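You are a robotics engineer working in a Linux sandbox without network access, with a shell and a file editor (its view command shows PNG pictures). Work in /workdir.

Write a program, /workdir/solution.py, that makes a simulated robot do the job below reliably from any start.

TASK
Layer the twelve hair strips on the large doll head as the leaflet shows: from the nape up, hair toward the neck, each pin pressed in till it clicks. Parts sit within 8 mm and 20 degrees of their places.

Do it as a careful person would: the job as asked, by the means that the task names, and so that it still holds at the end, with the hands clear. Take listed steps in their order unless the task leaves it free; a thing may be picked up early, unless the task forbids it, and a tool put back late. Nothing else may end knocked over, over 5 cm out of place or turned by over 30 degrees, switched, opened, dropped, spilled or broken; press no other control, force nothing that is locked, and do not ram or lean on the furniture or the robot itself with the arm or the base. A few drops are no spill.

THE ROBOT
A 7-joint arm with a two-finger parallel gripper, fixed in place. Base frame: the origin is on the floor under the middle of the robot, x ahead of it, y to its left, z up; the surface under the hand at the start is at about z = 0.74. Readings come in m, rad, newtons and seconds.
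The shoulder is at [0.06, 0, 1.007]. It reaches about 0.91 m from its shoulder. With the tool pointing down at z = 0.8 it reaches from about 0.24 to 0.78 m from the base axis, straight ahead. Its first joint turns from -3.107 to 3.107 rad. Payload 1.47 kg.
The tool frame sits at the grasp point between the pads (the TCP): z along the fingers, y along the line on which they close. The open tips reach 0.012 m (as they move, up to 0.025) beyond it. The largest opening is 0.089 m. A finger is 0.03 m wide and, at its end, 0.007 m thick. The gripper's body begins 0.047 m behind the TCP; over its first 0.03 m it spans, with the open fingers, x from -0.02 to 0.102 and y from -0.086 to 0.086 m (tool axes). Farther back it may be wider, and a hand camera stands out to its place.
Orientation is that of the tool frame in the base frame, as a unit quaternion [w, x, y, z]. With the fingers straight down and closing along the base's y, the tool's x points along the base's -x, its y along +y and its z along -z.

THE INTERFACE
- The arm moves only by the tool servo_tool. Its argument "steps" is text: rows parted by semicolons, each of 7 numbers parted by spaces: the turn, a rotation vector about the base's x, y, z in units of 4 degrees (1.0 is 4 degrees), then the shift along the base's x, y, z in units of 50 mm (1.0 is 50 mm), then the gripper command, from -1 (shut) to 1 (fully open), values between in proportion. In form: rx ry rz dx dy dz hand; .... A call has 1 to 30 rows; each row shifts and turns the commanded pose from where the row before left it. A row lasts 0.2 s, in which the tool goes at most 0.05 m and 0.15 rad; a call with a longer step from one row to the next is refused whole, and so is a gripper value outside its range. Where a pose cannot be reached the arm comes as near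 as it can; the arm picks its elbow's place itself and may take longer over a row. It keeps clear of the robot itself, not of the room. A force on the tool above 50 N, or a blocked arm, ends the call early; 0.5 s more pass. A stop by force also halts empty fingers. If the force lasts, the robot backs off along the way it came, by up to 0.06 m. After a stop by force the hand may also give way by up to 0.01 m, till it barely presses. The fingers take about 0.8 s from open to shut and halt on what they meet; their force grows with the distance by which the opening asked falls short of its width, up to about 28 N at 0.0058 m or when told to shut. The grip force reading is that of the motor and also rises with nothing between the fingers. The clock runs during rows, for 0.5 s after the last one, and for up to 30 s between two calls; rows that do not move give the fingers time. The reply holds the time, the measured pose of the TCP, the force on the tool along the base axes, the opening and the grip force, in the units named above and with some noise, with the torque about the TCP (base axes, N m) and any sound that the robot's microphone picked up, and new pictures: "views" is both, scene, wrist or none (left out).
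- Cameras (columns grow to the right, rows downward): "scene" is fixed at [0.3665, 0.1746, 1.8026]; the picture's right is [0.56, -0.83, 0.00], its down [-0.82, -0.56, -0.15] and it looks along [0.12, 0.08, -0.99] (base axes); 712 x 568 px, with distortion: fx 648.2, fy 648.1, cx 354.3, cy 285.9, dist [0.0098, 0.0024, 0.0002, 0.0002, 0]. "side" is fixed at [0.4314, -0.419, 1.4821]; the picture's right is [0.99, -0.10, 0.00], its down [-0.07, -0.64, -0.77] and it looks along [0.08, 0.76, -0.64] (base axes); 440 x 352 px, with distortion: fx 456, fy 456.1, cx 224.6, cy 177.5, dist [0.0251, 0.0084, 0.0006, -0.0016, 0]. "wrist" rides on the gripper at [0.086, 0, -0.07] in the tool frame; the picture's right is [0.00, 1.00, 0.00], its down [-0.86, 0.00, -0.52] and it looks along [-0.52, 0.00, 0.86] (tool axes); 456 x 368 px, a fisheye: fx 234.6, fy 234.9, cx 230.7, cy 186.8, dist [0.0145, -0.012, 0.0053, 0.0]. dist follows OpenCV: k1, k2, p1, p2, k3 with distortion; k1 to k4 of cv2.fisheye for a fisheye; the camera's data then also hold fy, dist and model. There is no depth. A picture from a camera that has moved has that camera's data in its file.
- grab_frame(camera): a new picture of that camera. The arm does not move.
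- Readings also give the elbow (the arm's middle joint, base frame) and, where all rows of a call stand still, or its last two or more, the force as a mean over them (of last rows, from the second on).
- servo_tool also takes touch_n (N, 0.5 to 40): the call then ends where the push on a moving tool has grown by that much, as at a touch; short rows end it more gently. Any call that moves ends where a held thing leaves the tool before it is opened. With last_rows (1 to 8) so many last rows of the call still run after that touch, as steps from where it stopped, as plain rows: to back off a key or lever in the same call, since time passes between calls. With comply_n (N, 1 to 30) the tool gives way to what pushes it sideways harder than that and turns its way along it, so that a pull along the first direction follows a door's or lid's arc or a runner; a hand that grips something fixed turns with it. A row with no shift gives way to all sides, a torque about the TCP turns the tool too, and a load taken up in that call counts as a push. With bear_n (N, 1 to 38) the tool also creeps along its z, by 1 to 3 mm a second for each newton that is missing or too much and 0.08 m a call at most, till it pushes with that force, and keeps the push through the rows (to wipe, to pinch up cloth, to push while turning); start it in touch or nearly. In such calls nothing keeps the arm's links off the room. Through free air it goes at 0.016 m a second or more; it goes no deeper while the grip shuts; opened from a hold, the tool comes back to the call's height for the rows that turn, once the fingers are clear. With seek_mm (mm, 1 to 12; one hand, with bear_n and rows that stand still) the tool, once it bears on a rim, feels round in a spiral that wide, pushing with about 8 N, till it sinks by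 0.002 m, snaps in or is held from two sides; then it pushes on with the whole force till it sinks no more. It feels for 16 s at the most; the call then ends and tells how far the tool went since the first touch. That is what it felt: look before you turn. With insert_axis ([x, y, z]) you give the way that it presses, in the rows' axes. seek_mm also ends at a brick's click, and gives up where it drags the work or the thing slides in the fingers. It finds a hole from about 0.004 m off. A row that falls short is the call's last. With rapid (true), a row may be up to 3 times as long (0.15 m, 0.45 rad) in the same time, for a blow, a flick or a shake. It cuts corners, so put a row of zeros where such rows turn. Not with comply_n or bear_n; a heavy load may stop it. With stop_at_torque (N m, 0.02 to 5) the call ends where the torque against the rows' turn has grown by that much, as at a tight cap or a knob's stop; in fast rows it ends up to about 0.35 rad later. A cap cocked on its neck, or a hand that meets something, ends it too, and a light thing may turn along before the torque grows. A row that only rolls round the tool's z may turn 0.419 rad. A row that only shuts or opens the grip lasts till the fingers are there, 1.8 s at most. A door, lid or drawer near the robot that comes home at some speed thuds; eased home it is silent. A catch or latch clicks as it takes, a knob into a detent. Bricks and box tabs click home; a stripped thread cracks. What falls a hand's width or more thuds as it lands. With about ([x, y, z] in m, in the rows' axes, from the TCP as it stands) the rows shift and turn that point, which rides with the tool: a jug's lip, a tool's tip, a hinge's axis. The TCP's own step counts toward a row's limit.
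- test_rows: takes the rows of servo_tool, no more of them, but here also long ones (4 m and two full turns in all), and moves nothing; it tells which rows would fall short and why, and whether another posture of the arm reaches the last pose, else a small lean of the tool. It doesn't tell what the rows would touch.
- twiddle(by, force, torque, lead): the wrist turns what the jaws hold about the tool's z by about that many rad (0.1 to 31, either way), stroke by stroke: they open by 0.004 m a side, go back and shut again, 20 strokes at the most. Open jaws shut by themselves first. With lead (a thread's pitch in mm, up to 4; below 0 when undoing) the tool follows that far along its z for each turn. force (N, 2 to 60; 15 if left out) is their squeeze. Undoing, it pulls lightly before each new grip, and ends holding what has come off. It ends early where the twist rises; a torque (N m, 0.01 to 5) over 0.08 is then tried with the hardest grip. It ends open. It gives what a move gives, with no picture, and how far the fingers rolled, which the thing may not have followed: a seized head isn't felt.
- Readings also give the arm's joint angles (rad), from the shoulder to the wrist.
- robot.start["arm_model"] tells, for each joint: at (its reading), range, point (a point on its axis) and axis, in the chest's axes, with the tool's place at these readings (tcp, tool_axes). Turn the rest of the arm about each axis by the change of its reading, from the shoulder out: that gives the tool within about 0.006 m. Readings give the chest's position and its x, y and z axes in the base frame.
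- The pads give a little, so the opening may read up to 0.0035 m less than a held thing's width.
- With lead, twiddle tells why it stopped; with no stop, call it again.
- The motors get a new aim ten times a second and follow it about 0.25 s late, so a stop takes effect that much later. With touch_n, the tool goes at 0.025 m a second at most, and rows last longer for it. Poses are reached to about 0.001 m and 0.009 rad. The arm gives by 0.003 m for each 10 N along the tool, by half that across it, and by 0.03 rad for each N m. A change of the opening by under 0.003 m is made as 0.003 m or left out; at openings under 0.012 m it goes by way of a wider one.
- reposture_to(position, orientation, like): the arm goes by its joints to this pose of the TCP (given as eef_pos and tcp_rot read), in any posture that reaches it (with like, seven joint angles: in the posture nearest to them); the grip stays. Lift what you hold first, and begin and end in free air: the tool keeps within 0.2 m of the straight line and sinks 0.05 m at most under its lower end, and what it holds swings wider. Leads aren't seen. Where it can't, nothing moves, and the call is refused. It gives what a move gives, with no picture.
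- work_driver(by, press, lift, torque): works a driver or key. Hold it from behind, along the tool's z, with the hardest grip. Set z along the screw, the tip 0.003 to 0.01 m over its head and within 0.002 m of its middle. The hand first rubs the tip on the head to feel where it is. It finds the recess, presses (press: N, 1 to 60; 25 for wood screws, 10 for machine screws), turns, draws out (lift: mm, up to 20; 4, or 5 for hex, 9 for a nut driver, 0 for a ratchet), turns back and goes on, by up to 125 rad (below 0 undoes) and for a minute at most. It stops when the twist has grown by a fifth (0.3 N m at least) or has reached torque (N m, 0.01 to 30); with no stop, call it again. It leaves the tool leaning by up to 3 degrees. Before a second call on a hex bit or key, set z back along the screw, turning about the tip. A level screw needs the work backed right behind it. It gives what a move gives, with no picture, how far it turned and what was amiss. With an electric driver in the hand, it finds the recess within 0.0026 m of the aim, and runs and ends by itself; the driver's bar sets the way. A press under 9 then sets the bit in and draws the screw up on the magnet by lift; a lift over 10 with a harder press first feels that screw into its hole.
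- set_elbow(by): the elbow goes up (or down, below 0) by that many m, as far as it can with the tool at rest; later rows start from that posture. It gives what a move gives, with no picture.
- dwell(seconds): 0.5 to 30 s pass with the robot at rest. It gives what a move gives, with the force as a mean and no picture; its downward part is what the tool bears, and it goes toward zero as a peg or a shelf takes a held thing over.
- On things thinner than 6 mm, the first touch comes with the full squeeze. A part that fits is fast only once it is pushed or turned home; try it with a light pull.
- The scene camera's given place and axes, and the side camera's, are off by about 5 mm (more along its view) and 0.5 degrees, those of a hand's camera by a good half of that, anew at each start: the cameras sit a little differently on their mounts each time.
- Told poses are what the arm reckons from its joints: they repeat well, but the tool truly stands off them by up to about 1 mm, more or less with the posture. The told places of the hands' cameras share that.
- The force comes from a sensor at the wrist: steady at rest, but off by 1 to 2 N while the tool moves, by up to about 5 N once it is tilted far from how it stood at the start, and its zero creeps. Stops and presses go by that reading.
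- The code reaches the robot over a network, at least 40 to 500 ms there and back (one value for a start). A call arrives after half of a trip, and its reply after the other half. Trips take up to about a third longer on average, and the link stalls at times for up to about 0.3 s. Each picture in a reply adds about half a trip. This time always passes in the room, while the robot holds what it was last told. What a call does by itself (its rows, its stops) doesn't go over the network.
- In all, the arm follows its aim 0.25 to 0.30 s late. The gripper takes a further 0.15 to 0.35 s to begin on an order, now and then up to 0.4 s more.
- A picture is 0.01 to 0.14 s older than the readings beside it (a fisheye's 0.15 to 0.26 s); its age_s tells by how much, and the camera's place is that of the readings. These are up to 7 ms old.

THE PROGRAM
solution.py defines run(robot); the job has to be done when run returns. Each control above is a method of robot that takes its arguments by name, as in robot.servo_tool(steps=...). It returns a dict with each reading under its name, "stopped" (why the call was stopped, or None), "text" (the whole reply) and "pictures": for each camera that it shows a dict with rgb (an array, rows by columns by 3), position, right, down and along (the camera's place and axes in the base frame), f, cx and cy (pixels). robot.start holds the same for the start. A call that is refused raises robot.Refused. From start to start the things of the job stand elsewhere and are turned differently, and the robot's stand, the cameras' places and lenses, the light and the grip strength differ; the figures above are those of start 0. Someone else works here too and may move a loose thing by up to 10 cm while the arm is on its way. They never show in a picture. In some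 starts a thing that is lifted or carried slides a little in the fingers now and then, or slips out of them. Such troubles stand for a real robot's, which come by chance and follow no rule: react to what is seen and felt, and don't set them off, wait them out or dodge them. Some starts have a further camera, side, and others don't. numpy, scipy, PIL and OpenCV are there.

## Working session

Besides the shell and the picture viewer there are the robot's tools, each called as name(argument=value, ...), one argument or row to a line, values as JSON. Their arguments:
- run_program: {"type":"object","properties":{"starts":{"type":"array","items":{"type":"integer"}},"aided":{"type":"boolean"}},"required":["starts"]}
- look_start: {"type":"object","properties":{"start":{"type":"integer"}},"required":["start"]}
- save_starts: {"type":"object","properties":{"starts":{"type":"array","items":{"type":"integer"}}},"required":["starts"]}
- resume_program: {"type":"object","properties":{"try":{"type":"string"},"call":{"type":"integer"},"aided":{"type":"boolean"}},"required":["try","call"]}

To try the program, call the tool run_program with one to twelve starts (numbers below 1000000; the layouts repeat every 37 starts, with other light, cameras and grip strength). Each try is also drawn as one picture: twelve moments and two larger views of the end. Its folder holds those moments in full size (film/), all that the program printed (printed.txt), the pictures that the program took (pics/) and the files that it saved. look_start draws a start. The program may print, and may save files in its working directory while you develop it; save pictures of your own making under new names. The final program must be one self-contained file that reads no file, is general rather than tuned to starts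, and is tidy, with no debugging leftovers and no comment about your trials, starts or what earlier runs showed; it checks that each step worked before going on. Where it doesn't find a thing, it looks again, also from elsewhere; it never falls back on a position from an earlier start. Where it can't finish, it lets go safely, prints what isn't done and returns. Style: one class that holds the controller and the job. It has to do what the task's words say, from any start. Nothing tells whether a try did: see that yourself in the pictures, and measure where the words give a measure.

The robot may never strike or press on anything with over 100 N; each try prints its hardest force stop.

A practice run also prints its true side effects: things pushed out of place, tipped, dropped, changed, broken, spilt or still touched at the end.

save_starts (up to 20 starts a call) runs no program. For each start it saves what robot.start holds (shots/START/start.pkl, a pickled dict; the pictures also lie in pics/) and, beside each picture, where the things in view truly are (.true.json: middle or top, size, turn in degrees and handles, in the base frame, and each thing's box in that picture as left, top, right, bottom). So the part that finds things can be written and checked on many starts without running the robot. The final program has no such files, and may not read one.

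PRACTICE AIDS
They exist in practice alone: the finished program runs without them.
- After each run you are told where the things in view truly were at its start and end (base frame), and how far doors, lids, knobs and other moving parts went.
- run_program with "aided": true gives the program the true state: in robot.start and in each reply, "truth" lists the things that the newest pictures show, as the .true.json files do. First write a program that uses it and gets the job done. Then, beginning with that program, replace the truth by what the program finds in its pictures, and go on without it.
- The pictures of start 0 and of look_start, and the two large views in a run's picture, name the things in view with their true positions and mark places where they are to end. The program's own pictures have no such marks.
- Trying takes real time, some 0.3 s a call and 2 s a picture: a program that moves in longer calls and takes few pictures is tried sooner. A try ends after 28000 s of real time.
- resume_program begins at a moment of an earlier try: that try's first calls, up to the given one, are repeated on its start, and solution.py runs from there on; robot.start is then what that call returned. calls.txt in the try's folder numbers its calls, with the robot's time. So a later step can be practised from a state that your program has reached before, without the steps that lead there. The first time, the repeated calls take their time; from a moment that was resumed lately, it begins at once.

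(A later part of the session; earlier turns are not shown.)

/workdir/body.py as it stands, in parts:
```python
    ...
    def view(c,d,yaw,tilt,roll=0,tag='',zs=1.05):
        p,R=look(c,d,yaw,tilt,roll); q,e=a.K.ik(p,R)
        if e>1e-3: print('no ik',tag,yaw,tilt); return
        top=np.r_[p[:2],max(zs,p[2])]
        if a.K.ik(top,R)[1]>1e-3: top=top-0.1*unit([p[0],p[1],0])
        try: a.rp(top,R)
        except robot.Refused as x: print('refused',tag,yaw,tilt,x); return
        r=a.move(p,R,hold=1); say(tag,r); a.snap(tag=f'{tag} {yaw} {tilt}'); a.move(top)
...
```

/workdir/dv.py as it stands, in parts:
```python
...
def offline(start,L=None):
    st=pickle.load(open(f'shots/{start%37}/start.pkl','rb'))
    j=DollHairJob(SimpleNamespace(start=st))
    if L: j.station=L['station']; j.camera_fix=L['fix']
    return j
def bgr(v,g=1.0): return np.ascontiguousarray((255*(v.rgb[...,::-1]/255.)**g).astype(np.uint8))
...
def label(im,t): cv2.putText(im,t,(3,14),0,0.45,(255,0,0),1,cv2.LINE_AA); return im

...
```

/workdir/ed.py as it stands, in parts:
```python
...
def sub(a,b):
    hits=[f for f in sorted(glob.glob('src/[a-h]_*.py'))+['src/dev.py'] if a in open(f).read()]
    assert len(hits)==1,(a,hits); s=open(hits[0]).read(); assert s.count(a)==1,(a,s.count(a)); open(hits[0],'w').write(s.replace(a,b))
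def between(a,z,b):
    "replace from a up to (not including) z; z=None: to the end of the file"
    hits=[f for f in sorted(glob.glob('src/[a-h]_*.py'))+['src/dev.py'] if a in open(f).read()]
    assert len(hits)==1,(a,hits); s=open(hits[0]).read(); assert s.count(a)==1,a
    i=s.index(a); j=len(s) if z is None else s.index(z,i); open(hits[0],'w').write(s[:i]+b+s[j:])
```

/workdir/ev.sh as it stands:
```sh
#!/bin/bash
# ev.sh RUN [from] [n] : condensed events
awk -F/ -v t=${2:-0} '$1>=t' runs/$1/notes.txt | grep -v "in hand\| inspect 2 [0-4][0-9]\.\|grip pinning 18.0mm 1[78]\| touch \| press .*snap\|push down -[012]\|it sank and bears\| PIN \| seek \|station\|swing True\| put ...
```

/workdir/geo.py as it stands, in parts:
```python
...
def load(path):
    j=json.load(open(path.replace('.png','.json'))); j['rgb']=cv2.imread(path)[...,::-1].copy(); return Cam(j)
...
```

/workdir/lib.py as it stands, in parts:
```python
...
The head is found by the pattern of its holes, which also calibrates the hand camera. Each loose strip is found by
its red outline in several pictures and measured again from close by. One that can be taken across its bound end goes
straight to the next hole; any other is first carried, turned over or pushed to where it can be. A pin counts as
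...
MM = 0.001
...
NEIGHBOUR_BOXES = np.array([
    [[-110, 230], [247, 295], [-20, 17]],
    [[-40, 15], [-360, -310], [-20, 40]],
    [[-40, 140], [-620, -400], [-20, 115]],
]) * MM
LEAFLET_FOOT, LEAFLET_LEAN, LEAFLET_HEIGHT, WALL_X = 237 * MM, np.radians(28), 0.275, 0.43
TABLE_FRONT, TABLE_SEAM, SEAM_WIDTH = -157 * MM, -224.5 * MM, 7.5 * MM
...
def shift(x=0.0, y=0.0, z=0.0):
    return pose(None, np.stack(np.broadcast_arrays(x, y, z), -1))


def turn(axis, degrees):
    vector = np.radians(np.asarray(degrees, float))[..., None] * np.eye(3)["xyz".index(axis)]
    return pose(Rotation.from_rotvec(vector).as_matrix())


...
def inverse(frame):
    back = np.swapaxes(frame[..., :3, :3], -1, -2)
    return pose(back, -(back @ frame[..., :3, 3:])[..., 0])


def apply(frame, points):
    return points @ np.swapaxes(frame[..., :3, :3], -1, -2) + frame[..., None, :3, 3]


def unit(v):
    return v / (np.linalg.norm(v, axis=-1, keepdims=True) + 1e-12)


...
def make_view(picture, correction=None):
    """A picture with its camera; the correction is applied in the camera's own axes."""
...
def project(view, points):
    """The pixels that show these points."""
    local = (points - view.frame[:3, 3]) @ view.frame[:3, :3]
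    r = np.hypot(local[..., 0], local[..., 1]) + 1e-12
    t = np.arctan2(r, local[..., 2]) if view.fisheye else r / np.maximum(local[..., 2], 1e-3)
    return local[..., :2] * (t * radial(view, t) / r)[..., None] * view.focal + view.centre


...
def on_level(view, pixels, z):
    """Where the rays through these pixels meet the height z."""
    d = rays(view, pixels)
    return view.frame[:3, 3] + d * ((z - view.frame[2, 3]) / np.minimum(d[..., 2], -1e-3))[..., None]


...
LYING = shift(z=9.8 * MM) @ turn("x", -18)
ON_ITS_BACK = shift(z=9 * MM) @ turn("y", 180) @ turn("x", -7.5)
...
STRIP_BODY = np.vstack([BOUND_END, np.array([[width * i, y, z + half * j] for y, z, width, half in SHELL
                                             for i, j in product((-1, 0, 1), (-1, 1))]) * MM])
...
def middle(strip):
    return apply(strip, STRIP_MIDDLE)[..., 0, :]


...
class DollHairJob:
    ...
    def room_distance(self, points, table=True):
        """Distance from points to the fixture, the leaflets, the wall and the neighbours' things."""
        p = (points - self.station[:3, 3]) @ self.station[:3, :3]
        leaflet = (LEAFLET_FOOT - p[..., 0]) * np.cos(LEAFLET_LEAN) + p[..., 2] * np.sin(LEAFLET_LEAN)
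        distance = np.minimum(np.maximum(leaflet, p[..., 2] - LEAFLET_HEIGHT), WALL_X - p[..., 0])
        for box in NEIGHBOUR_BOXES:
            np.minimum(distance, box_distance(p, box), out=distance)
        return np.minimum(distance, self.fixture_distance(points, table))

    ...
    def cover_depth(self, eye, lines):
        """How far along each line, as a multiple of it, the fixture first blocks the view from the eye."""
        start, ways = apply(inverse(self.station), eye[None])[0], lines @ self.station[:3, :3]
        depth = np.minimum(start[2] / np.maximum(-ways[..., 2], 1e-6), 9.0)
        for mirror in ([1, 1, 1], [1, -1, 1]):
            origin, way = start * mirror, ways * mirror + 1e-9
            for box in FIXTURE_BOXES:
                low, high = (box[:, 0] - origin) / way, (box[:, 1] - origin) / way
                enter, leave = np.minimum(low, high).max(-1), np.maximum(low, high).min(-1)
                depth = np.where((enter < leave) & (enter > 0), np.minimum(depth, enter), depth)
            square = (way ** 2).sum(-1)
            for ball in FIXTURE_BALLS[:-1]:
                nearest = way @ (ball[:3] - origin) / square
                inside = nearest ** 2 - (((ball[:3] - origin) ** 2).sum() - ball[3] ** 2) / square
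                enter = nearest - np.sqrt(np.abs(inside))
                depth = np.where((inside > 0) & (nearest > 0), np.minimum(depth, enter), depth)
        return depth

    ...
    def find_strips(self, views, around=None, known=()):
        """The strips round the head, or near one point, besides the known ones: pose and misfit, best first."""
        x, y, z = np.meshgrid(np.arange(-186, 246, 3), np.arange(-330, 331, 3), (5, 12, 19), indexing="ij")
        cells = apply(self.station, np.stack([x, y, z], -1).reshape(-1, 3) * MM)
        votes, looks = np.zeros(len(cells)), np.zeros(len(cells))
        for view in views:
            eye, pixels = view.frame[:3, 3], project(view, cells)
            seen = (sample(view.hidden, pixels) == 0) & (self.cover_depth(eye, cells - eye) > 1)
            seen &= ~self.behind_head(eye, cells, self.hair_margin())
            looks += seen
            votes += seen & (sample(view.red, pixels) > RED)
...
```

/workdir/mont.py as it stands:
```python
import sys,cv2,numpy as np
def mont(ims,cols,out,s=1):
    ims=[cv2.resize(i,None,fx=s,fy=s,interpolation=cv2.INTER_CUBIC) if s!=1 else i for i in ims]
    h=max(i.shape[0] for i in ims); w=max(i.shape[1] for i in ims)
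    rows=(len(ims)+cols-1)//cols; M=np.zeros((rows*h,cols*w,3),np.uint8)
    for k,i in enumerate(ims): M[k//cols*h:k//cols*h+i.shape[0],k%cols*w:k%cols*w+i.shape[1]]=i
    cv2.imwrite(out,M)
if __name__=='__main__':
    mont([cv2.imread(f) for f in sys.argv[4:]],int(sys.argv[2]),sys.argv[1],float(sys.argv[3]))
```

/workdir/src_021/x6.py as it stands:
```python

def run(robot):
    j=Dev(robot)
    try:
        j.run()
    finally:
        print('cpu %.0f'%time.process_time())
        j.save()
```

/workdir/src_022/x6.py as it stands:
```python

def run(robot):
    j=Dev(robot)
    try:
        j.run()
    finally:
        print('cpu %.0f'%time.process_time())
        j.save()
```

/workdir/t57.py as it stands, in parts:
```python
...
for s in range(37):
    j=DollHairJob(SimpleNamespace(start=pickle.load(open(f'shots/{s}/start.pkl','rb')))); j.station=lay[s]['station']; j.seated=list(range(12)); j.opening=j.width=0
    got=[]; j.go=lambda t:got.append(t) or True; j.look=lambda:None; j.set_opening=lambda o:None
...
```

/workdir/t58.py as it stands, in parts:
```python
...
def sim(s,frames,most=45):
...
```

View /workdir/v/a.png

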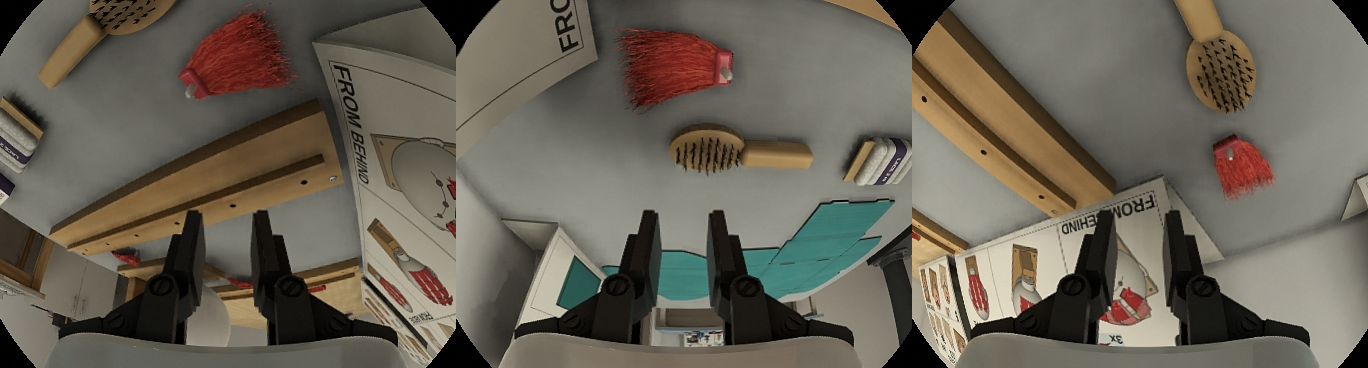

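```bash
cd /workdir && cat > t61.py <<'EOF'
from dv import *
lay=pickle.load(open('lay.pkl','rb'))
def top(s,cam='scene',z=0.0):
    st=pickle.load(open(f'shots/{s}/start.pkl','rb')); v=make_view(st['pictures'][cam]); S=lay[s]['station']
    x,y=np.meshgrid(np.arange(520,-220,-1.0),np.arange(700,-700,-1.0),indexing='ij')
    P=apply(S,np.stack([x,y,np.full_like(x,z)],-1).reshape(-1,3)*MM).reshape(*x.shape,3)
    uv=project(v,P).astype(np.float32); im=cv2.remap(bgr(v,0.8),uv[...,0],uv[...,1],cv2.INTER_CUBIC)
    for X in range(-200,501,100): cv2.line(im,(0,520-X),(1400,520-X),(255,0,0),1); cv2.putText(im,str(X),(2,518-X),0,0.4,(255,0,0))
    for Y in range(-600,601,100): cv2.line(im,(700-Y,0),(700-Y,740),(255,0,0),1); cv2.putText(im,str(Y),(702-Y,12),0,0.4,(255,0,0))
    return im
for s in range(37):
    S=lay[s]['station']; print(s,(apply(inverse(S),np.array([[0.06,0,0.74]]))[0,:2]*1e3).round(),end='; ')
cv2.imwrite('v/a.png',top(11))
EOF
python t61.py
```

```text
0 [-519.  110.]; 1 [-519.   10.]; 2 [-461.  191.]; 3 [-569.   59.]; 4 [-468.    9.]; 5 [-351.  202.]; 6 [-518.  159.]; 7 [-467.  110.]; 8 [-368.  145.]; 9 [-468.  159.]; 10 [-467.  159.]; 11 [-410.  391.]; 12 [-467.  209.]; 13 [-501.  -97.]; 14 [-468.  111.]; 15 [-468.  110.]; 16 [-517.   60.]; 17 [-467.  208.]; 18 [-551. -248.]; 19 [-567.  -90.]; 20 [-419.  -41.]; 21 [-551.  202.]; 22 [-417.    9.]; 23 [-518.  210.]; 24 [-568.  -91.]; 25 [-518.   59.]; 26 [-501.  -97.]; 27 [-460.  243.]; 28 [-468.  110.]; 29 [-411.  292.]; 30 [-517.  109.]; 31 [-518. -140.]; 32 [-568.   10.]; 33 [-517. -140.]; 34 [-400.  152.]; 35 [-418.  210.]; 36 [-467.   59.]; 
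```

View /workdir/v/a.png

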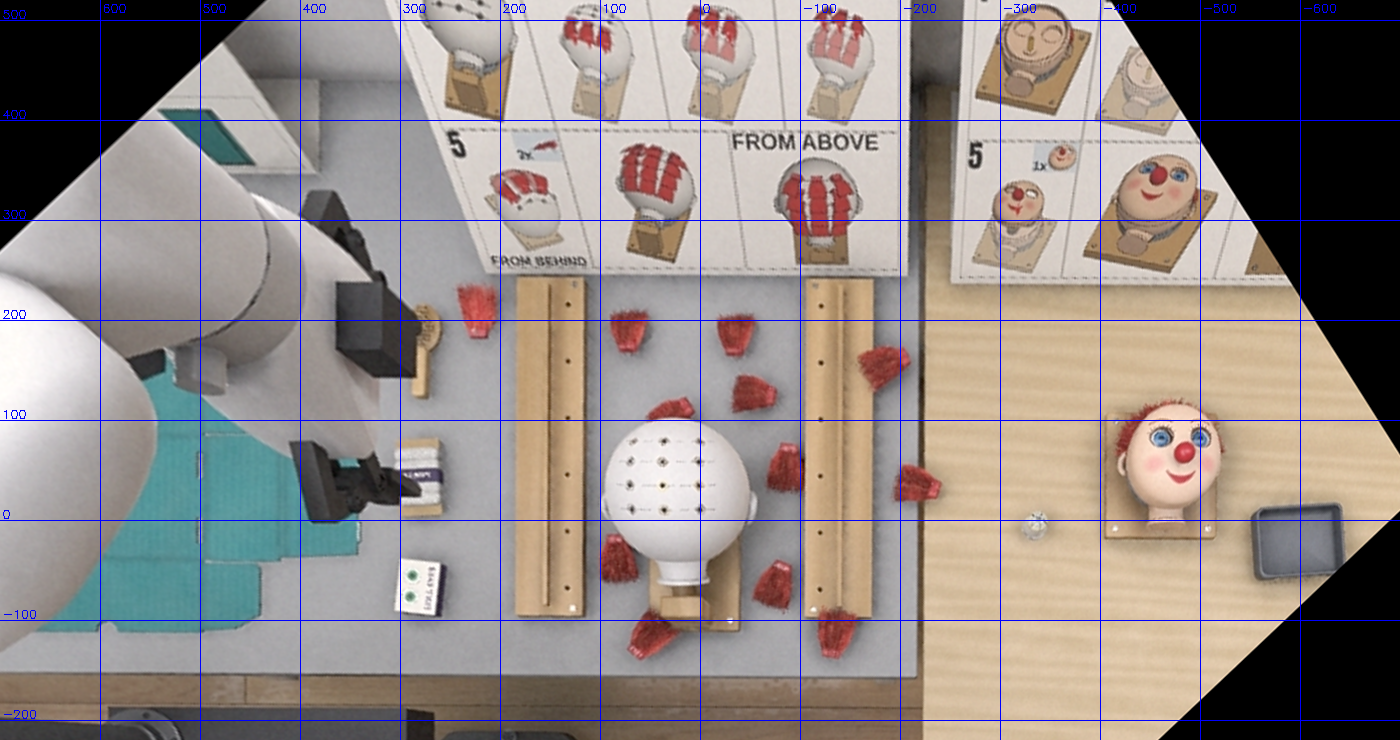

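```bash
cd /workdir && cat > t62.py <<'EOF'
from dv import *
import glob
lay=pickle.load(open('lay.pkl','rb')); S=lay[11]['station']
def V(n):
    c=json.load(open('runs/022_start159/pics/%03d_wrist.json'%n)); c['rgb']=cv2.imread('runs/022_start159/pics/%03d_wrist.png'%n)[...,::-1]; return make_view(c)
for n,p in ((393,(314,42)),(400,(140,60)),(408,(256,177)),(408,(312,259)),(400,(48,219)),(400,(104,222)),(408,(429,218))):
    print(n,p,(apply(inverse(S),on_level(V(n),np.array([p],float),0.74))[0]*1e3).round())
EOF
python t62.py; cat ed.py; grep -n "LEAFLET\|WALL_X" src/[a-h]_*.py
```

```text
393 (314, 42) [243. 209.   0.]
400 (140, 60) [247. 210.   0.]
408 (256, 177) [248. 209.   0.]
408 (312, 259) [449. 205.   0.]
400 (48, 219) [437. 382.   0.]
400 (104, 222) [343. 378.   0.]
408 (429, 218) [439. 383.   0.]
import glob
def sub(a,b):
    hits=[f for f in sorted(glob.glob('src/[a-h]_*.py'))+['src/dev.py'] if a in open(f).read()]
    assert len(hits)==1,(a,hits); s=open(hits[0]).read(); assert s.count(a)==1,(a,s.count(a)); open(hits[0],'w').write(s.replace(a,b))
def between(a,z,b):
    "replace from a up to (not including) z; z=None: to the end of the file"
    hits=[f for f in sorted(glob.glob('src/[a-h]_*.py'))+['src/dev.py'] if a in open(f).read()]
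    assert len(hits)==1,(a,hits); s=open(hits[0]).read(); assert s.count(a)==1,a
    i=s.index(a); j=len(s) if z is None else s.index(z,i); open(hits[0],'w').write(s[:i]+b+s[j:])
src/a_head.py:59:LEAFLET_FOOT, LEAFLET_LEAN, LEAFLET_HEIGHT, WALL_X = 237 * MM, np.radians(28), 0.275, 0.43
src/c_arm.py:101:        leaflet = (LEAFLET_FOOT - p[..., 0]) * np.cos(LEAFLET_LEAN) + p[..., 2] * np.sin(LEAFLET_LEAN)
src/c_arm.py:102:        distance = np.minimum(np.maximum(leaflet, p[..., 2] - LEAFLET_HEIGHT), WALL_X - p[..., 0])
```

```bash
cd /workdir && cat > e1.py <<'EOF'
from ed import *
sub("""    [[-110, 230], [247, 295], [-20, 17]],
""","""    [[-110, 214], [247, 295], [-20, 17]],
    [[335, 440], [370, 700], [-20, 200]],
""")
sub("""LEAFLET_FOOT, LEAFLET_LEAN, LEAFLET_HEIGHT, WALL_X = 237 * MM, np.radians(28), 0.275, 0.43
""","""# The row of leaflets that lean on the wall, as outward normals and offsets of its face, its top and its end.
LEAFLET_NORMALS, LEAFLET_OFFSETS = np.array([[-0.883, 0, 0.469], [0, 0, 1], [0, 1, 0]]), np.array([-216, 268, 210]) * MM
WALL_X = 0.43
""")
between("""        leaflet = (LEAFLET_FOOT""","""        for box in NEIGHBOUR_BOXES""","""        distance = np.minimum((p @ LEAFLET_NORMALS.T - LEAFLET_OFFSETS).max(-1) - 7 * MM, WALL_X - p[..., 0])
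""")
sub('''as a multiple of it, the fixture first blocks the view from the eye."""''','''as a multiple of it, the table, a leaflet or the fixture blocks the view."""''')
sub("""        depth = np.minimum(start[2] / np.maximum(-ways[..., 2], 1e-6), 9.0)
""","""        depth = np.minimum(start[2] / np.maximum(-ways[..., 2], 1e-6), 9.0)
        speeds = ways @ LEAFLET_NORMALS.T + 1e-9
        crossings = (LEAFLET_OFFSETS - LEAFLET_NORMALS @ start) / speeds
        enter, leave = np.where(speeds < 0, crossings, 0).max(-1), np.where(speeds > 0, crossings, depth[..., None]).min(-1)
        depth = np.where((enter < leave) & (enter > 0), np.minimum(depth, enter), depth)
""")
sub("np.arange(-186, 246, 3), np.arange(-330, 331, 3)","np.arange(-186, 346, 3), np.arange(-345, 346, 3)")
EOF
python e1.py; ./mk.sh src/dev.py src/x6.py; cat t34.py; cat t16.py | head -30; nproc
```

```text
from dv import *
import time,re
run=sys.argv[1]; st=int(run.split('start')[1]); L=loadlog(run); j=offline(st,L); lim=int(sys.argv[2]); skip=int(sys.argv[3]) if len(sys.argv)>3 else 0
S=[l.split() for l in open(f'runs/{run}/notes.txt') if ' search ' in l][skip:lim]
for s in S:
    call=int(s[0].split('/')[1]); V=[v for v in L['views'] if v.call<=call and v.fisheye][-8:]; j.seated=list(range(int(s[3]))); t0=time.process_time()
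    F=j.find_strips(V); print(s[0],'was',s[2],'of',12-int(s[3]),'now',len(F),'%.0fs'%(time.process_time()-t0),' '.join('%d,%d t%d m%d;'%(*(apply(inverse(j.station)@f,STRIP_MIDDLE)[0,:2]*1e3),np.degrees(np.arccos(f[2,2])),m) for f,m in F),flush=True)
from dv import *
import time
lay=pickle.load(open('lay.pkl','rb'))
for s in map(int,sys.argv[1:]):
    j=offline(s); j.report=lambda *a:None; j.station=lay[s]['station']; j.loose=[SimpleNamespace(frame=f,failures=0,pushes=0,measured=False) for f in lay[s]['strips']]; out=[]
    for n in range(30):
        k=len(j.seated)
        if k==12: break
        t0=time.time(); p=j.choose(k,j.loose)
        if p is None: out.append('NONE'); break
        st=p.strip; tilt=np.degrees(np.arccos(st.frame[2,2]))
        if p.grasp is None:
            f=st.frame[None]; way=(p.end-p.start)[:3,3]; L=np.linalg.norm(way)
            for d in np.arange(1,L/0.005+0.5)*0.005: e=(pose(None,way/L*d)@p.start)[None]; f=j.pushed(f,e,way[None]/L)[0]
            w=lambda f:'%d,%d'%tuple(apply(inverse(j.station)@f,STRIP_MIDDLE)[0,:2]*1e3); out.append('push%.0f(%s>%s %.0fs)'%(tilt,w(st.frame),w(f[0]),time.time()-t0)); st.frame=f[0]; st.pushes+=1; continue
        j.loose=[x for x in j.loose if x is not st]
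        if p.grasp.name=='pinning': j.seated.append(k); out.append('%d:%.0f'%(k,np.degrees(np.arctan2(-p.grasp.tool[1,2],-p.grasp.tool[2,2])))); continue
        j.held=inverse(p.grasp.tool); j.width=p.grasp.width; t1=time.time(); W=min((laying(p.grasp.tool[None],np.array([j.width]),*q) for q in PUTS),key=lambda w:w.poor[0]); T=j.best_puts(k,W)
        if not len(T): out.append('NOPUT'); break
        F=T[0][0]@j.held; j.held=None; t2=np.degrees(np.arccos(F[2,2]))
        c=apply(F,STRIP_MIDDLE)[0]; yaw=np.degrees(np.arctan2(-F[0,1],F[1,1])); base=shift(c[0],c[1],0.74)@turn('z',yaw)@shift(y=-0.019)
        if t2<25 or abs(F[2,1])>0.6 or W.on_back: fr=T[0][1]
        else:
            R=turn('y',-74.5*np.sign(F[2,0]))@turn('x',6); R=shift(z=-apply(R,STRIP_BODY)[:,2].min())@R; fr=base@R
        j.loose.append(SimpleNamespace(frame=fr,failures=0,pushes=0,measured=False))
        out.append('[%.0f>%.0f %s%d c%.1f %.1fs+%.1fs]'%(tilt,t2,p.grasp.name,p.grasp.skew,p.cost,t1-t0,time.time()-t1))
    print('L%d'%s,' '.join(out),flush=True)
2
```

```bash
cd /workdir && export OMP_NUM_THREADS=1; ls runs | grep ^021 | tr '\n' ' '; (for r in $(ls runs | grep ^021 | head -6); do echo $r $(python t34.py $r 2 | sed 's/ [-0-9]*,[-0-9]* t[0-9]* m/ /g'); done) > o1.txt 2>&1 &
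(for r in $(ls runs | grep ^021 | tail -6); do echo $r $(python t34.py $r 2| sed 's/ [-0-9]*,[-0-9]* t[0-9]* m/ /g'); done) > o2.txt 2>&1; wait; cat o1.txt o2.txt; for r in $(ls runs | grep ^021); do grep search runs/$r/notes.txt | head -1; done
```

```text
021_start113 021_start116 021_start120 021_start123 021_start124 021_start129 021_start130 021_start131 021_start133 021_start141 021_start142 021_start145 021_start113 41/31 was 12 of 12 now 12 12s 23; 24; 24; 24; 24; 28; 30; 31; 32; 32; 34; 41;
021_start116 51/32 was 12 of 12 now 12 11s 19; 23; 24; 24; 29; 29; 30; 30; 31; 32; 37; 40;
021_start120 82/60 was 12 of 12 now 12 16s 16; 25; 25; 30; 31; 32; 32; 37; 37; 38; 43; 46;
021_start123 36/26 was 12 of 12 now 12 14s 22; 27; 27; 31; 31; 32; 33; 34; 34; 35; 36; 39;
021_start124 50/27 was 12 of 12 now 12 16s 17; 22; 24; 25; 29; 29; 29; 31; 33; 39; 40; 46; 812/437 was 4 of 4 now 4 6s 25; 28; 28; 60;
021_start129 54/36 was 12 of 12 now 12 13s 20; 25; 26; 26; 27; 28; 30; 30; 31; 32; 32; 38;
021_start130 47/31 was 12 of 12 now 12 11s 21; 22; 26; 27; 28; 29; 30; 32; 33; 34; 34; 45; 657/394 was 7 of 7 now 7 8s 25; 27; 27; 28; 31; 34; 51;
021_start131 46/27 was 12 of 12 now 12 12s 20; 21; 23; 25; 25; 27; 28; 28; 28; 30; 31; 35;
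021_start133 41/26 was 12 of 12 now 12 13s 16; 20; 24; 28; 30; 31; 32; 33; 34; 34; 38; 39;
021_start141 36/26 was 12 of 12 now 12 13s 6; 25; 28; 30; 32; 32; 32; 33; 37; 37; 37; 38; 370/225 was 8 of 8 now 8 16s 9; 27; 29; 32; 34; 44; 45; 46;
021_start142 44/28 was 12 of 12 now 12 14s 20; 24; 27; 30; 32; 32; 33; 34; 35; 38; 39; 46;
021_start145 46/31 was 12 of 12 now 12 11s 20; 23; 25; 26; 26; 26; 27; 28; 29; 30; 31; 36; 179/116 was 11 of 11 now 11 11s 15; 15; 18; 22; 24; 26; 26; 27; 27; 33; 39;
41/31 search 12 0 [22, 25, 25, 26, 26, 28, 28, 29, 30, 31, 32, 39]
51/32 search 12 0 [19, 21, 25, 26, 29, 29, 30, 32, 33, 37, 38, 38]
82/60 search 12 0 [17, 20, 30, 31, 31, 31, 33, 34, 34, 39, 46, 47]
36/26 search 12 0 [20, 27, 31, 32, 35, 35, 36, 37, 38, 39, 41, 50]
50/27 search 12 0 [20, 20, 25, 28, 28, 30, 30, 34, 37, 39, 42, 42]
54/36 search 12 0 [20, 25, 27, 28, 29, 30, 30, 30, 34, 35, 37, 39]
47/31 search 12 0 [22, 22, 26, 29, 30, 31, 32, 34, 36, 37, 43, 48]
46/27 search 12 0 [21, 22, 24, 24, 24, 25, 26, 27, 28, 28, 31, 37]
41/26 search 12 0 [18, 24, 27, 28, 29, 30, 34, 35, 36, 38, 38, 42]
36/26 search 12 0 [20, 28, 31, 31, 33, 33, 34, 35, 35, 35, 37, 48]
44/28 search 12 0 [17, 29, 31, 31, 32, 32, 32, 36, 37, 39, 45, 48]
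46/31 search 12 0 [20, 24, 24, 24, 24, 26, 27, 27, 30, 32, 33, 33]
```

```bash
cd /workdir && cat > t63.py <<'EOF'
from t58 import *
rng=np.random.default_rng(int(sys.argv[1])); n=0
while n<int(sys.argv[2]):
    s=rng.integers(37); S=lay[s]['station']; f=lay[s]['strips'][rng.integers(len(lay[s]['strips']))]
    c=apply(inverse(S),middle(f)[None])[0]; a=rng.uniform(0,2*np.pi); r=rng.uniform(0.04,0.1)
    x,y=c[0]+r*np.cos(a),c[1]+r*np.sin(a); back=rng.random()<0.2; yaw=rng.uniform(0,360)
    if not(abs(y)>0.215 or x>0.21): continue
    F=S@shift(x,y)@turn('z',yaw)@shift(y=-0.019)@(ON_ITS_BACK if back else LYING)
    j=offline(s); j.station=S; P=apply(F,STRIP_BODY); Q=apply(inverse(S),P)
    if j.room_distance(P,table=False).min()<0.0 or Q[:,0].min()<TABLE_FRONT+0.005: continue
    n+=1
    try: ok,out=sim(s,[F],12)
    except Exception: ok,out=False,[traceback.format_exc()]
    print('OK ' if ok else 'BAD',s,'%.0f,%.0f h%.0f %s r%.0f'%(x*1e3,y*1e3,(yaw+90)%360,'back' if back else '',1e3*np.linalg.norm(middle(F)[:2]-[0.06,0])),' '.join(out),flush=True)
EOF
export OMP_NUM_THREADS=1; timeout 560 python t63.py 1 60 > o1.txt 2>&1 & timeout 560 python t63.py 2 60 > o2.txt 2>&1; wait; cat o1.txt o2.txt | grep -c OK;  cat o1.txt o2.txt | grep "BAD\|NOVIEW" | cut -c1-200
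```

```text
118
BAD 11 137,-279 h188  r865 NONE 137,-279 r865 t18
BAD 11 100,-273 h220  r837 NONE 100,-272 r837 t18
```

```bash
cd /workdir && python - <<'EOF'
from ed import *
sub("""        enter, leave = np.where(speeds < 0, crossings, 0).max(-1), np.where(speeds > 0, crossings, depth[..., None]).min(-1)
""","""        enter, leave = np.where(speeds < 0, crossings, 0).max(-1), np.where(speeds > 0, crossings, 9.0).min(-1)
""")
EOF
./mk.sh src/dev.py src/x6.py; awk 'length>120' lib.py | grep -v report
```

```text
(no output)
```

run_program(
  starts=[159,162,164],
)

```text
start 159: the program ran to its end; ended at 1609 s after 958 calls; force stops 0; side effects: none; picture: runs/023_start159/film.png
truly, at the start (base frame, m): pinned hair strip middle [0.235, 0.608, 0.751], turned 0.0 degrees; pinned hair strip middle [0.385, 0.591, 0.744], turned -178.0 degrees; pinned hair strip middle [0.429, 0.506, 0.744], turned -58.0 degrees; pinned hair strip middle [0.375, 0.367, 0.744], turned 2.0 degrees; pinned hair strip middle [0.533, 0.342, 0.744], turned -22.0 degrees; pinned hair strip middle [0.543, 0.458, 0.744], turned -9.0 degrees; pinned hair strip middle [0.592, 0.291, 0.751], turned 169.0 degrees; pinned hair strip middle [0.51, 0.529, 0.744], turned -101.0 degrees; pinned hair strip middle [0.491, 0.588, 0.744], turned -180.0 degrees; pinned hair strip middle [0.409, 0.287, 0.75], turned 138.0 degrees; pinned hair strip middle [0.673, 0.44, 0.744], turned -107.0 degrees; pinned hair strip middle [0.641, 0.558, 0.751], turned -66.0 degrees
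truly, at the end (base frame, m): pinned hair strip middle [0.452, 0.4, 0.895], turned 0.0 degrees; pinned hair strip middle [0.421, 0.364, 0.868], turned -16.0 degrees; pinned hair strip middle [0.42, 0.382, 0.881], turned -9.0 degrees; pinned hair strip middle [0.49, 0.426, 0.882], turned 13.0 degrees; pinned hair strip middle [0.417, 0.403, 0.886], turned -10.0 degrees; pinned hair strip middle [0.452, 0.422, 0.895], turned 1.0 degrees; pinned hair strip middle [0.483, 0.364, 0.869], turned 14.0 degrees; pinned hair strip middle [0.452, 0.38, 0.889], turned 0.0 degrees; pinned hair strip middle [0.487, 0.403, 0.886], turned 10.0 degrees; pinned hair strip middle [0.452, 0.362, 0.876], turned 0.0 degrees; pinned hair strip middle [0.484, 0.382, 0.881], turned 8.0 degrees; pinned hair strip middle [0.414, 0.426, 0.882], turned -14.0 degrees; doll eye box middle [0.18, 0.335, 0.748], turned 84.0 degrees; lace card middle [0.178, 0.445, 0.748], turned 93.0 degrees; leaflet middle [0.452, 0.746, 0.873], turned 0.0 degrees; doll hairbrush middle [0.18, 0.571, 0.748], turned 88.0 degrees
truly, parts that move: teal mailer right inner wall turns from 90 (shut) to 0 (open) degrees: 0 at the start, 0 to 0 on the way, 0 at the end; teal mailer right wall top turns from 90 (shut) to 0 (open) degrees: 0 at the start, 0 to 0 on the way, 0 at the end; teal mailer right lid wing turns from 90 (shut) to 0 (open) degrees: 0 at the start, 0 to 0 on the way, 0 at the end; teal mailer right back ear turns from 90 (shut) to 0 (open) degrees: 0 at the start, 0 to 0 on the way, 0 at the end
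All twelve strips are pinned.
cpu 214

start 162: the program ran to its end; ended at 1051 s after 635 calls; force stops 0; side effects: none; picture: runs/023_start162/film.png
truly, at the start (base frame, m): pinned hair strip middle [0.637, 0.338, 0.744], turned 133.0 degrees; pinned hair strip middle [0.408, 0.482, 0.744], turned -165.0 degrees; pinned hair strip middle [0.432, 0.421, 0.756], turned -135.0 degrees; pinned hair strip middle [0.37, 0.267, 0.744], turned 83.0 degrees; pinned hair strip middle [0.313, 0.229, 0.744], turned -24.0 degrees; pinned hair strip middle [0.461, 0.09, 0.744], turned 56.0 degrees; pinned hair strip middle [0.513, 0.132, 0.751], turned 40.0 degrees; pinned hair strip middle [0.612, 0.086, 0.744], turned 28.0 degrees; pinned hair strip middle [0.597, 0.241, 0.751], turned 44.0 degrees; pinned hair strip middle [0.732, 0.215, 0.74], turned -81.0 degrees; pinned hair strip middle [0.488, 0.348, 0.744], turned -100.0 degrees; pinned hair strip middle [0.715, 0.296, 0.756], turned 45.0 degrees
truly, at the end (base frame, m): pinned hair strip middle [0.434, 0.219, 0.876], turned -46.0 degrees; pinned hair strip middle [0.461, 0.246, 0.895], turned -46.0 degrees; pinned hair strip middle [0.426, 0.256, 0.881], turned -55.0 degrees; pinned hair strip middle [0.506, 0.238, 0.883], turned -33.0 degrees; pinned hair strip middle [0.488, 0.224, 0.886], turned -35.0 degrees; pinned hair strip middle [0.457, 0.199, 0.869], turned -32.0 degrees; pinned hair strip middle [0.477, 0.262, 0.895], turned -44.0 degrees; pinned hair strip middle [0.414, 0.242, 0.869], turned -58.0 degrees; pinned hair strip middle [0.471, 0.211, 0.881], turned -35.0 degrees; pinned hair strip middle [0.446, 0.232, 0.889], turned -46.0 degrees; pinned hair strip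 middle [0.439, 0.273, 0.886], turned -55.0 degrees; pinned hair strip middle [0.453, 0.292, 0.882], turned -60.0 degrees; doll eye box middle [0.223, 0.392, 0.748], turned 39.0 degrees; lace card middle [0.299, 0.472, 0.748], turned 48.0 degrees; leaflet middle [0.705, 0.491, 0.873], turned -45.0 degrees; doll hairbrush middle [0.39, 0.559, 0.748], turned 43.0 degrees
truly, parts that move: teal mailer right inner wall turns from 90 (shut) to 0 (open) degrees: 0 at the start, 0 to 0 on the way, 0 at the end; teal mailer right wall top turns from 90 (shut) to 0 (open) degrees: 0 at the start, 0 to 0 on the way, 0 at the end
All twelve strips are pinned.
cpu 129

start 164: the program ran to its end; ended at 1170 s after 728 calls; force stops 0; side effects: none; picture: runs/023_start164/film.png
truly, at the start (base frame, m): pinned hair strip middle [0.375, 0.314, 0.748], turned -21.0 degrees; pinned hair strip middle [0.563, 0.487, 0.744], turned 118.0 degrees; pinned hair strip middle [0.564, 0.312, 0.744], turned -42.0 degrees; pinned hair strip middle [0.498, 0.112, 0.744], turned 1.0 degrees; pinned hair strip middle [0.325, 0.448, 0.751], turned 23.0 degrees; pinned hair strip middle [0.371, 0.359, 0.748], turned -71.0 degrees; pinned hair strip middle [0.599, 0.383, 0.744], turned 57.0 degrees; pinned hair strip middle [0.477, 0.441, 0.744], turned -173.0 degrees; pinned hair strip middle [0.617, 0.454, 0.744], turned 33.0 degrees; pinned hair strip middle [0.744, 0.326, 0.744], turned -24.0 degrees; pinned hair strip middle [0.499, 0.241, 0.744], turned 139.0 degrees; pinned hair strip middle [0.477, 0.177, 0.751], turned 133.0 degrees; doll eye box middle [0.223, 0.463, 0.748], turned 39.0 degrees; lace card middle [0.299, 0.542, 0.748], turned 48.0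 degrees; teal mailer right inner wall middle [0.214, 0.599, 0.741], turned to 0.0 degrees (shut 90.0, open 0.0); teal mailer right wall top middle [0.187, 0.627, 0.741], turned to 0.0 degrees (shut 90.0, open 0.0)
truly, at the end (base frame, m): pinned hair strip middle [0.453, 0.362, 0.882], turned -59.0 degrees; pinned hair strip middle [0.446, 0.302, 0.889], turned -45.0 degrees; pinned hair strip middle [0.461, 0.317, 0.895], turned -44.0 degrees; pinned hair strip middle [0.487, 0.295, 0.886], turned -38.0 degrees; pinned hair strip middle [0.457, 0.27, 0.869], turned -31.0 degrees; pinned hair strip middle [0.439, 0.344, 0.886], turned -55.0 degrees; pinned hair strip middle [0.434, 0.29, 0.876], turned -46.0 degrees; pinned hair strip middle [0.426, 0.327, 0.881], turned -55.0 degrees; pinned hair strip middle [0.414, 0.313, 0.869], turned -59.0 degrees; pinned hair strip middle [0.477, 0.333, 0.895], turned -45.0 degrees; pinned hair strip middle [0.506, 0.309, 0.882], turned -32.0 degrees; pinned hair strip middle [0.471, 0.281, 0.881], turned -36.0 degrees; doll eye box middle [0.223, 0.463, 0.748], turned 39.0 degrees; lace card middle [0.299, 0.542, 0.748], turned 48.0 degrees; leaflet middle [0.696, 0.569, 0.873], turned -47.0 degrees
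truly, parts that move: teal mailer right inner wall turns from 90 (shut) to 0 (open) degrees: 0 at the start, 0 to 0 on the way, 0 at the end; teal mailer right wall top turns from 90 (shut) to 0 (open) degrees: 0 at the start, 0 to 0 on the way, 0 at the end
All twelve strips are pinned.
cpu 148
```

```bash
cd /workdir; ./ev.sh 023_start159 0 70; echo ------; ./ev.sh 023_start164 0 70
```

```text
44/33 search 12 0 [25, 27, 27, 28, 29, 29, 30, 31, 31, 31, 32, 32]
141/78 CARRY at [-124, 43, 9] hair -41 tilt 5 hand 4,3 cost 0.8 end skew 7
427/239 press -2.3 [11.4 10.2 31.4] NO CLICK
431/241 drawn out 11.4 [0.1 0.1 0.2] 18.0 4
519/294 CARRY at [96, 23, 4] hair 122 tilt 17 hand -5,10 cost 3.9 end skew 7
619/352 CARRY at [179, -40, 4] hair 0 tilt 17 hand -2,4 cost 0.2 end
750/440 inspect 2 66.5 <235.4 609.6 752.1 y-1 t170> <235.5 609.6 750.8 y-1 t173>
759/445 inspect 3 55.1 <234.3 610.2 752.3 y-1 t170> <235.5 609.6 750.8 y-1 t173>
759/445 CARRY at [199, 218, 12] hair 0 tilt 170 hand -35,-10 cost 6.5 pin
788/460 put t18
814/475 CARRY at [106, -57, 12] hair -43 tilt 171 hand 65,-9 cost 8.9 pin
847/493 put t18
866/506 inspect 2 82.1 <392.3 606.4 751.1 y-12 t74> <392.0 591.3 743.8 y30 t18>
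874/510 inspect 3 65.5 <392.5 606.6 750.8 y-10 t74> <392.0 591.3 743.8 y30 t18>
874/510   nearby <392.5 606.5 750.9 y-10 t74> 64.9
874/510 CARRY at [196, 60, 11] hair -174 tilt 74 hand 1,-9 cost 4.8 length skew 14
905/523 put t18
990/577 PUSH at [48, -92, 4] hair 172 tilt 17 hand 0,0 cost 0.9 z15 [-11.0, 11.0]
1005/584 push down 0.3
1007/586 pushed [-11.2 -10.9 0.1] [0.1 0.2 0.3]
1033/604 PUSH at [-69, -81, 4] hair 158 tilt 18 hand -28,-24 cost -1.6 z1 [-50.0, 0.0]
1054/613 pushed [-0.2 -49.8 0.2] [-0.9 -1.4 -1.6]
1141/673 PUSH at [-44, 76, 4] hair -177 tilt 18 hand -28,-12 cost -2.3 z1 [-75.0, 0.0]
1160/680 pushed [-0.3 -74.2 0.5] [1.6 1.1 1.6]
1175/692 CARRY at [-111, 61, 4] hair -169 tilt 18 hand 55,10 cost 7.3 end skew 14
1291/757 PUSH at [38, -89, 4] hair 170 tilt 18 hand -14,-14 cost -1.1 z1 [92.0, 24.0]
1306/764 pushed [-2.2 13.4 2.5] [-0.3 -0.6 -0.9]
1332/783 PUSH at [45, -85, 4] hair 173 tilt 18 hand -28,-24 cost 0.2 z1 [65.0, -0.0]
1348/791 pushed [0.3 12.9 1.8] [0.4 -1.8 -0.7]
1373/810 CARRY at [51, -83, 4] hair 178 tilt 18 hand -5,-1 cost 1.9 end
1479/874 CARRY at [147, -189, 11] hair 114 tilt 1 hand -30,1 cost 1.8 end
1603/954 review [9, 18, 9, 18, 36, 18, 18, 36, 18, 9, 36, 9] [0, 0, 0, 0, 0, 0, 0, 0, 0, 0, 0, 0]
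------
46/35 search 12 0 [17, 18, 23, 25, 25, 26, 27, 28, 31, 33, 34, 35]
439/273 CARRY at [-129, -171, 4] hair -134 tilt 17 hand -10,1 cost 2.3 hair
558/337 CARRY at [59, -77, 4] hair -177 tilt 17 hand -5,-2 cost 0.6 end
659/403 PUSH at [-38, -81, 4] hair 4 tilt 18 hand -28,-12 cost -2.1 z1 [120.0, -0.0]
682/412 pushed [84.0 83.9 0.0] [-90.0 0.2 -0.2]
703/426 PUSH at [-44, 94, 7] hair 158 tilt 46 hand -28,-12 cost -2.4 z1 [-75.0, 0.0]
730/436 pushed [-53.6 -53.1 0.3] [0.4 0.2 -0.1]
748/451 CARRY at [-114, 91, 7] hair 179 tilt 48 hand 27,2 cost 3.1 length
775/468 put t18
856/521 CARRY at [73, -62, 4] hair 11 tilt 18 hand -18,-2 cost 4.5 hair
962/591 PUSH at [197, -193, 4] hair -159 tilt 17 hand 0,-42 cost -3.7 z15 [-111.0, -30.0]
989/601 pushed [-58.5 -97.9 -0.9] [0.6 1.7 2.1]
1053/648 CARRY at [-73, 58, 7] hair -158 tilt 47 hand -25,-1 cost 3.2 length
1162/722 review [9, 18, 9, 18, 36, 18, 18, 36, 18, 9, 36, 9] [0, 0, 0, 0, 0, 0, 0, 0, 0, 0, 0, 0]
```

View /workdir/runs/023_start164/film.png

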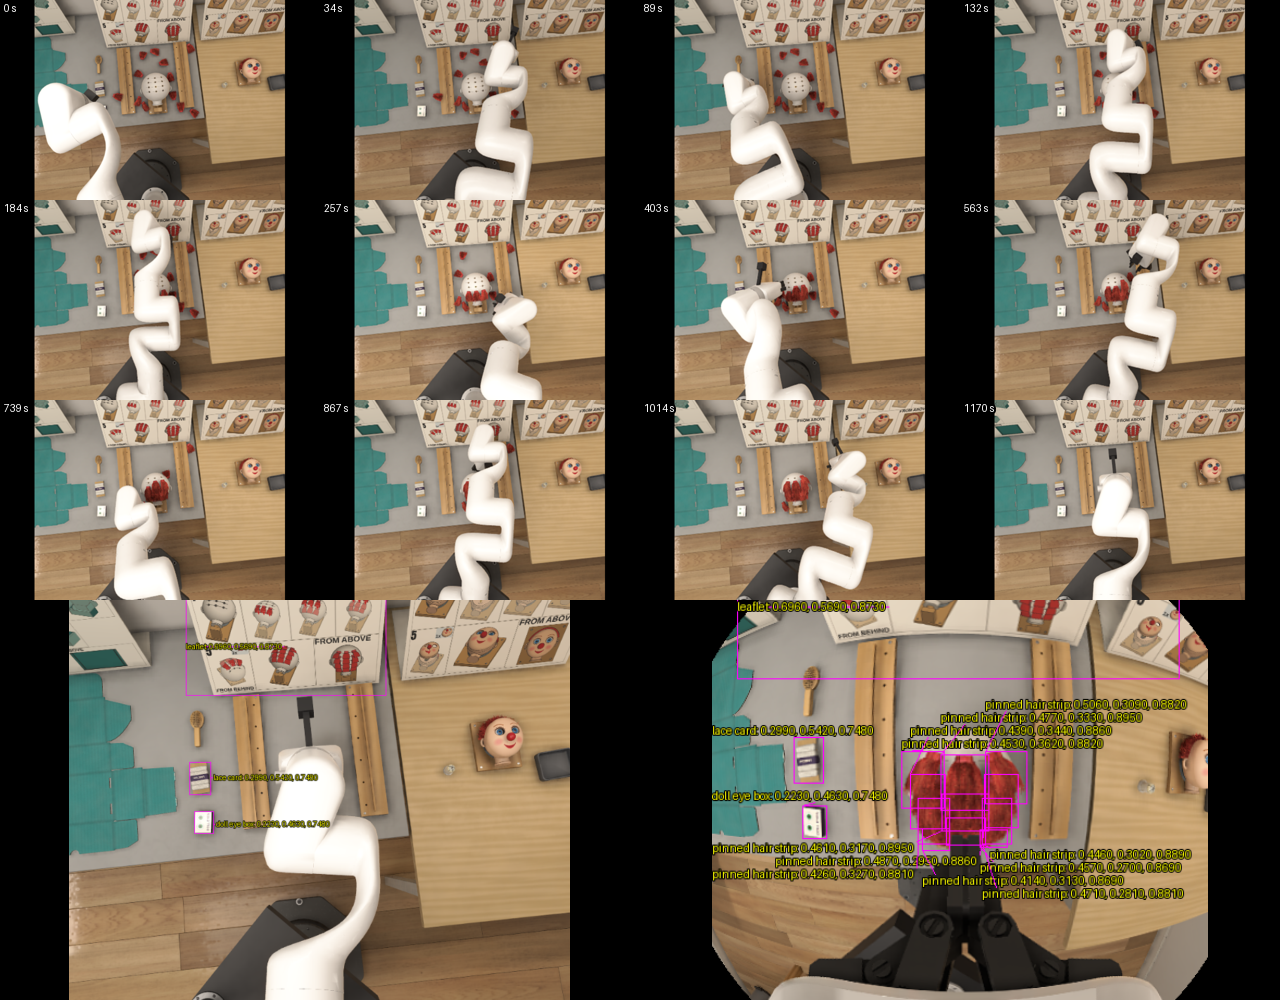

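```bash
cd /workdir && python -c "
import cv2,glob,numpy as np
fs=sorted(glob.glob('runs/023_start164/film/*.png'))
ims=[]
for f in fs:
    im=cv2.imread(f)[50:110,190:270]; im=cv2.resize(im,None,fx=4,fy=4,interpolation=cv2.INTER_CUBIC); cv2.putText(im,f.split('/')[-1],(3,14),0,0.5,(255,0,0),1); cv2.drawMarker(im,(100,160),(0,0,255),cv2.MARKER_CROSS,300,1); ims.append(im)
cv2.imwrite('v/a.png',np.vstack([np.hstack(ims[i:i+4]) for i in (0,4,8)]))
"
```

```text
(no output)
```

View /workdir/v/a.png

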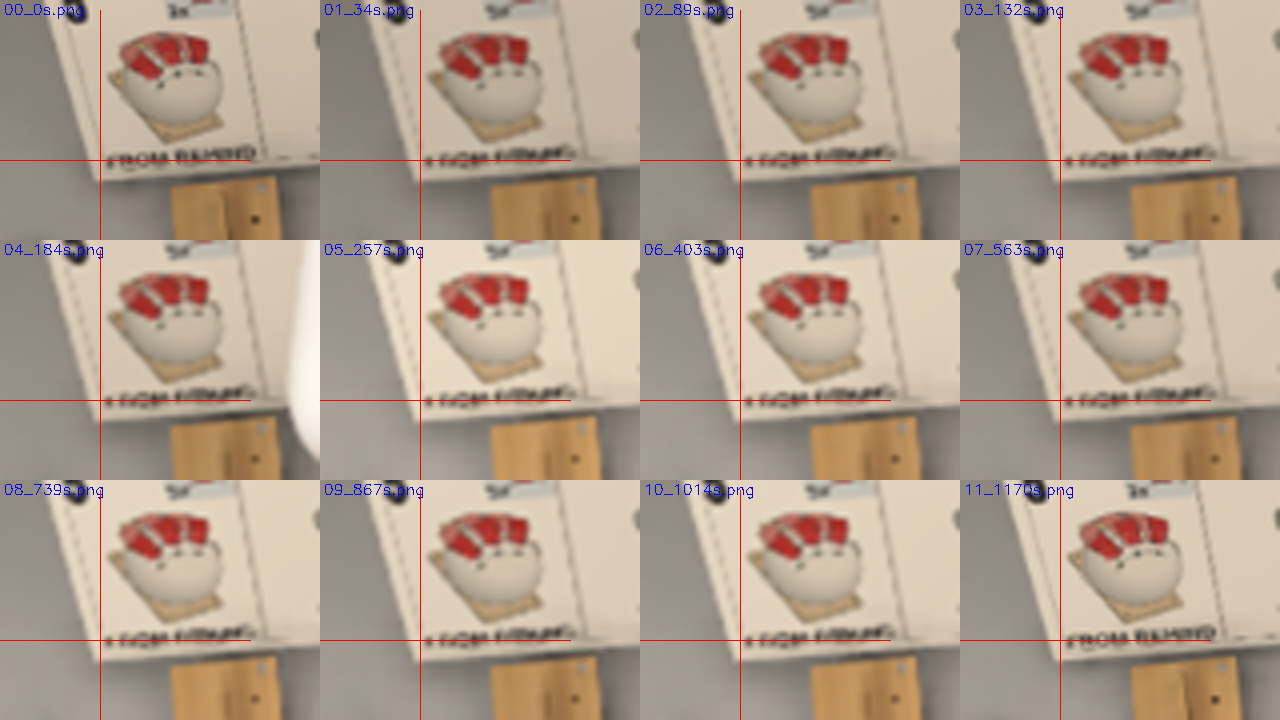

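```bash
cd /workdir && cat > t64.py <<'EOF'
from dv import *
import glob
lay=pickle.load(open('lay.pkl','rb'))
runs={}
for f in sorted(glob.glob('runs/*/log.pkl')):
    r=f.split('/')[1]
    if 'start' in r and r.split('start')[1].isdigit(): runs[int(r.split('start')[1])%37]=r
ims=[]
for s in sorted(runs):
    try: L=pickle.load(open(f'runs/{runs[s]}/log.pkl','rb'))
    except Exception: continue
    S=L['station']; V=[SimpleNamespace(**v) for v in L['views'][:12]]; V=[v for v in V if v.fisheye]
    if S is None or not V: continue
    row=[]
    for Y in (210,-210):
        c=apply(S,np.array([[245,Y,0]])*MM)[0]
        def merit(v):
            e=apply(inverse(S),v.frame[None,:3,3])[0]; d=c-v.frame[:3,3]
            return -np.linalg.norm(d)-9*(unit(d)@v.frame[:3,2]<0.72)
        v=max(V,key=merit)
        x,y=np.meshgrid(np.arange(275,215,-0.5),np.arange(Y+30,Y-30,-0.5),indexing='ij')
        P=apply(S,np.stack([x,y,0*x],-1).reshape(-1,3)*MM).reshape(*x.shape,3); uv=project(v,P).astype(np.float32)
        im=cv2.remap(bgr(v,0.7),uv[...,0],uv[...,1],cv2.INTER_CUBIC); cv2.drawMarker(im,(60,60),(0,0,255),cv2.MARKER_CROSS,120,1); row.append(im)
    ims.append(label(np.hstack(row+[np.zeros((120,6,3),np.uint8)]),str(s)))
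print(len(ims))
while len(ims)%5: ims.append(0*ims[0])
cv2.imwrite('v/a.png',np.vstack([np.hstack(ims[i:i+5]) for i in range(0,len(ims),5)]))
EOF
OMP_NUM_THREADS=1 python t64.py
```

```text
37
```

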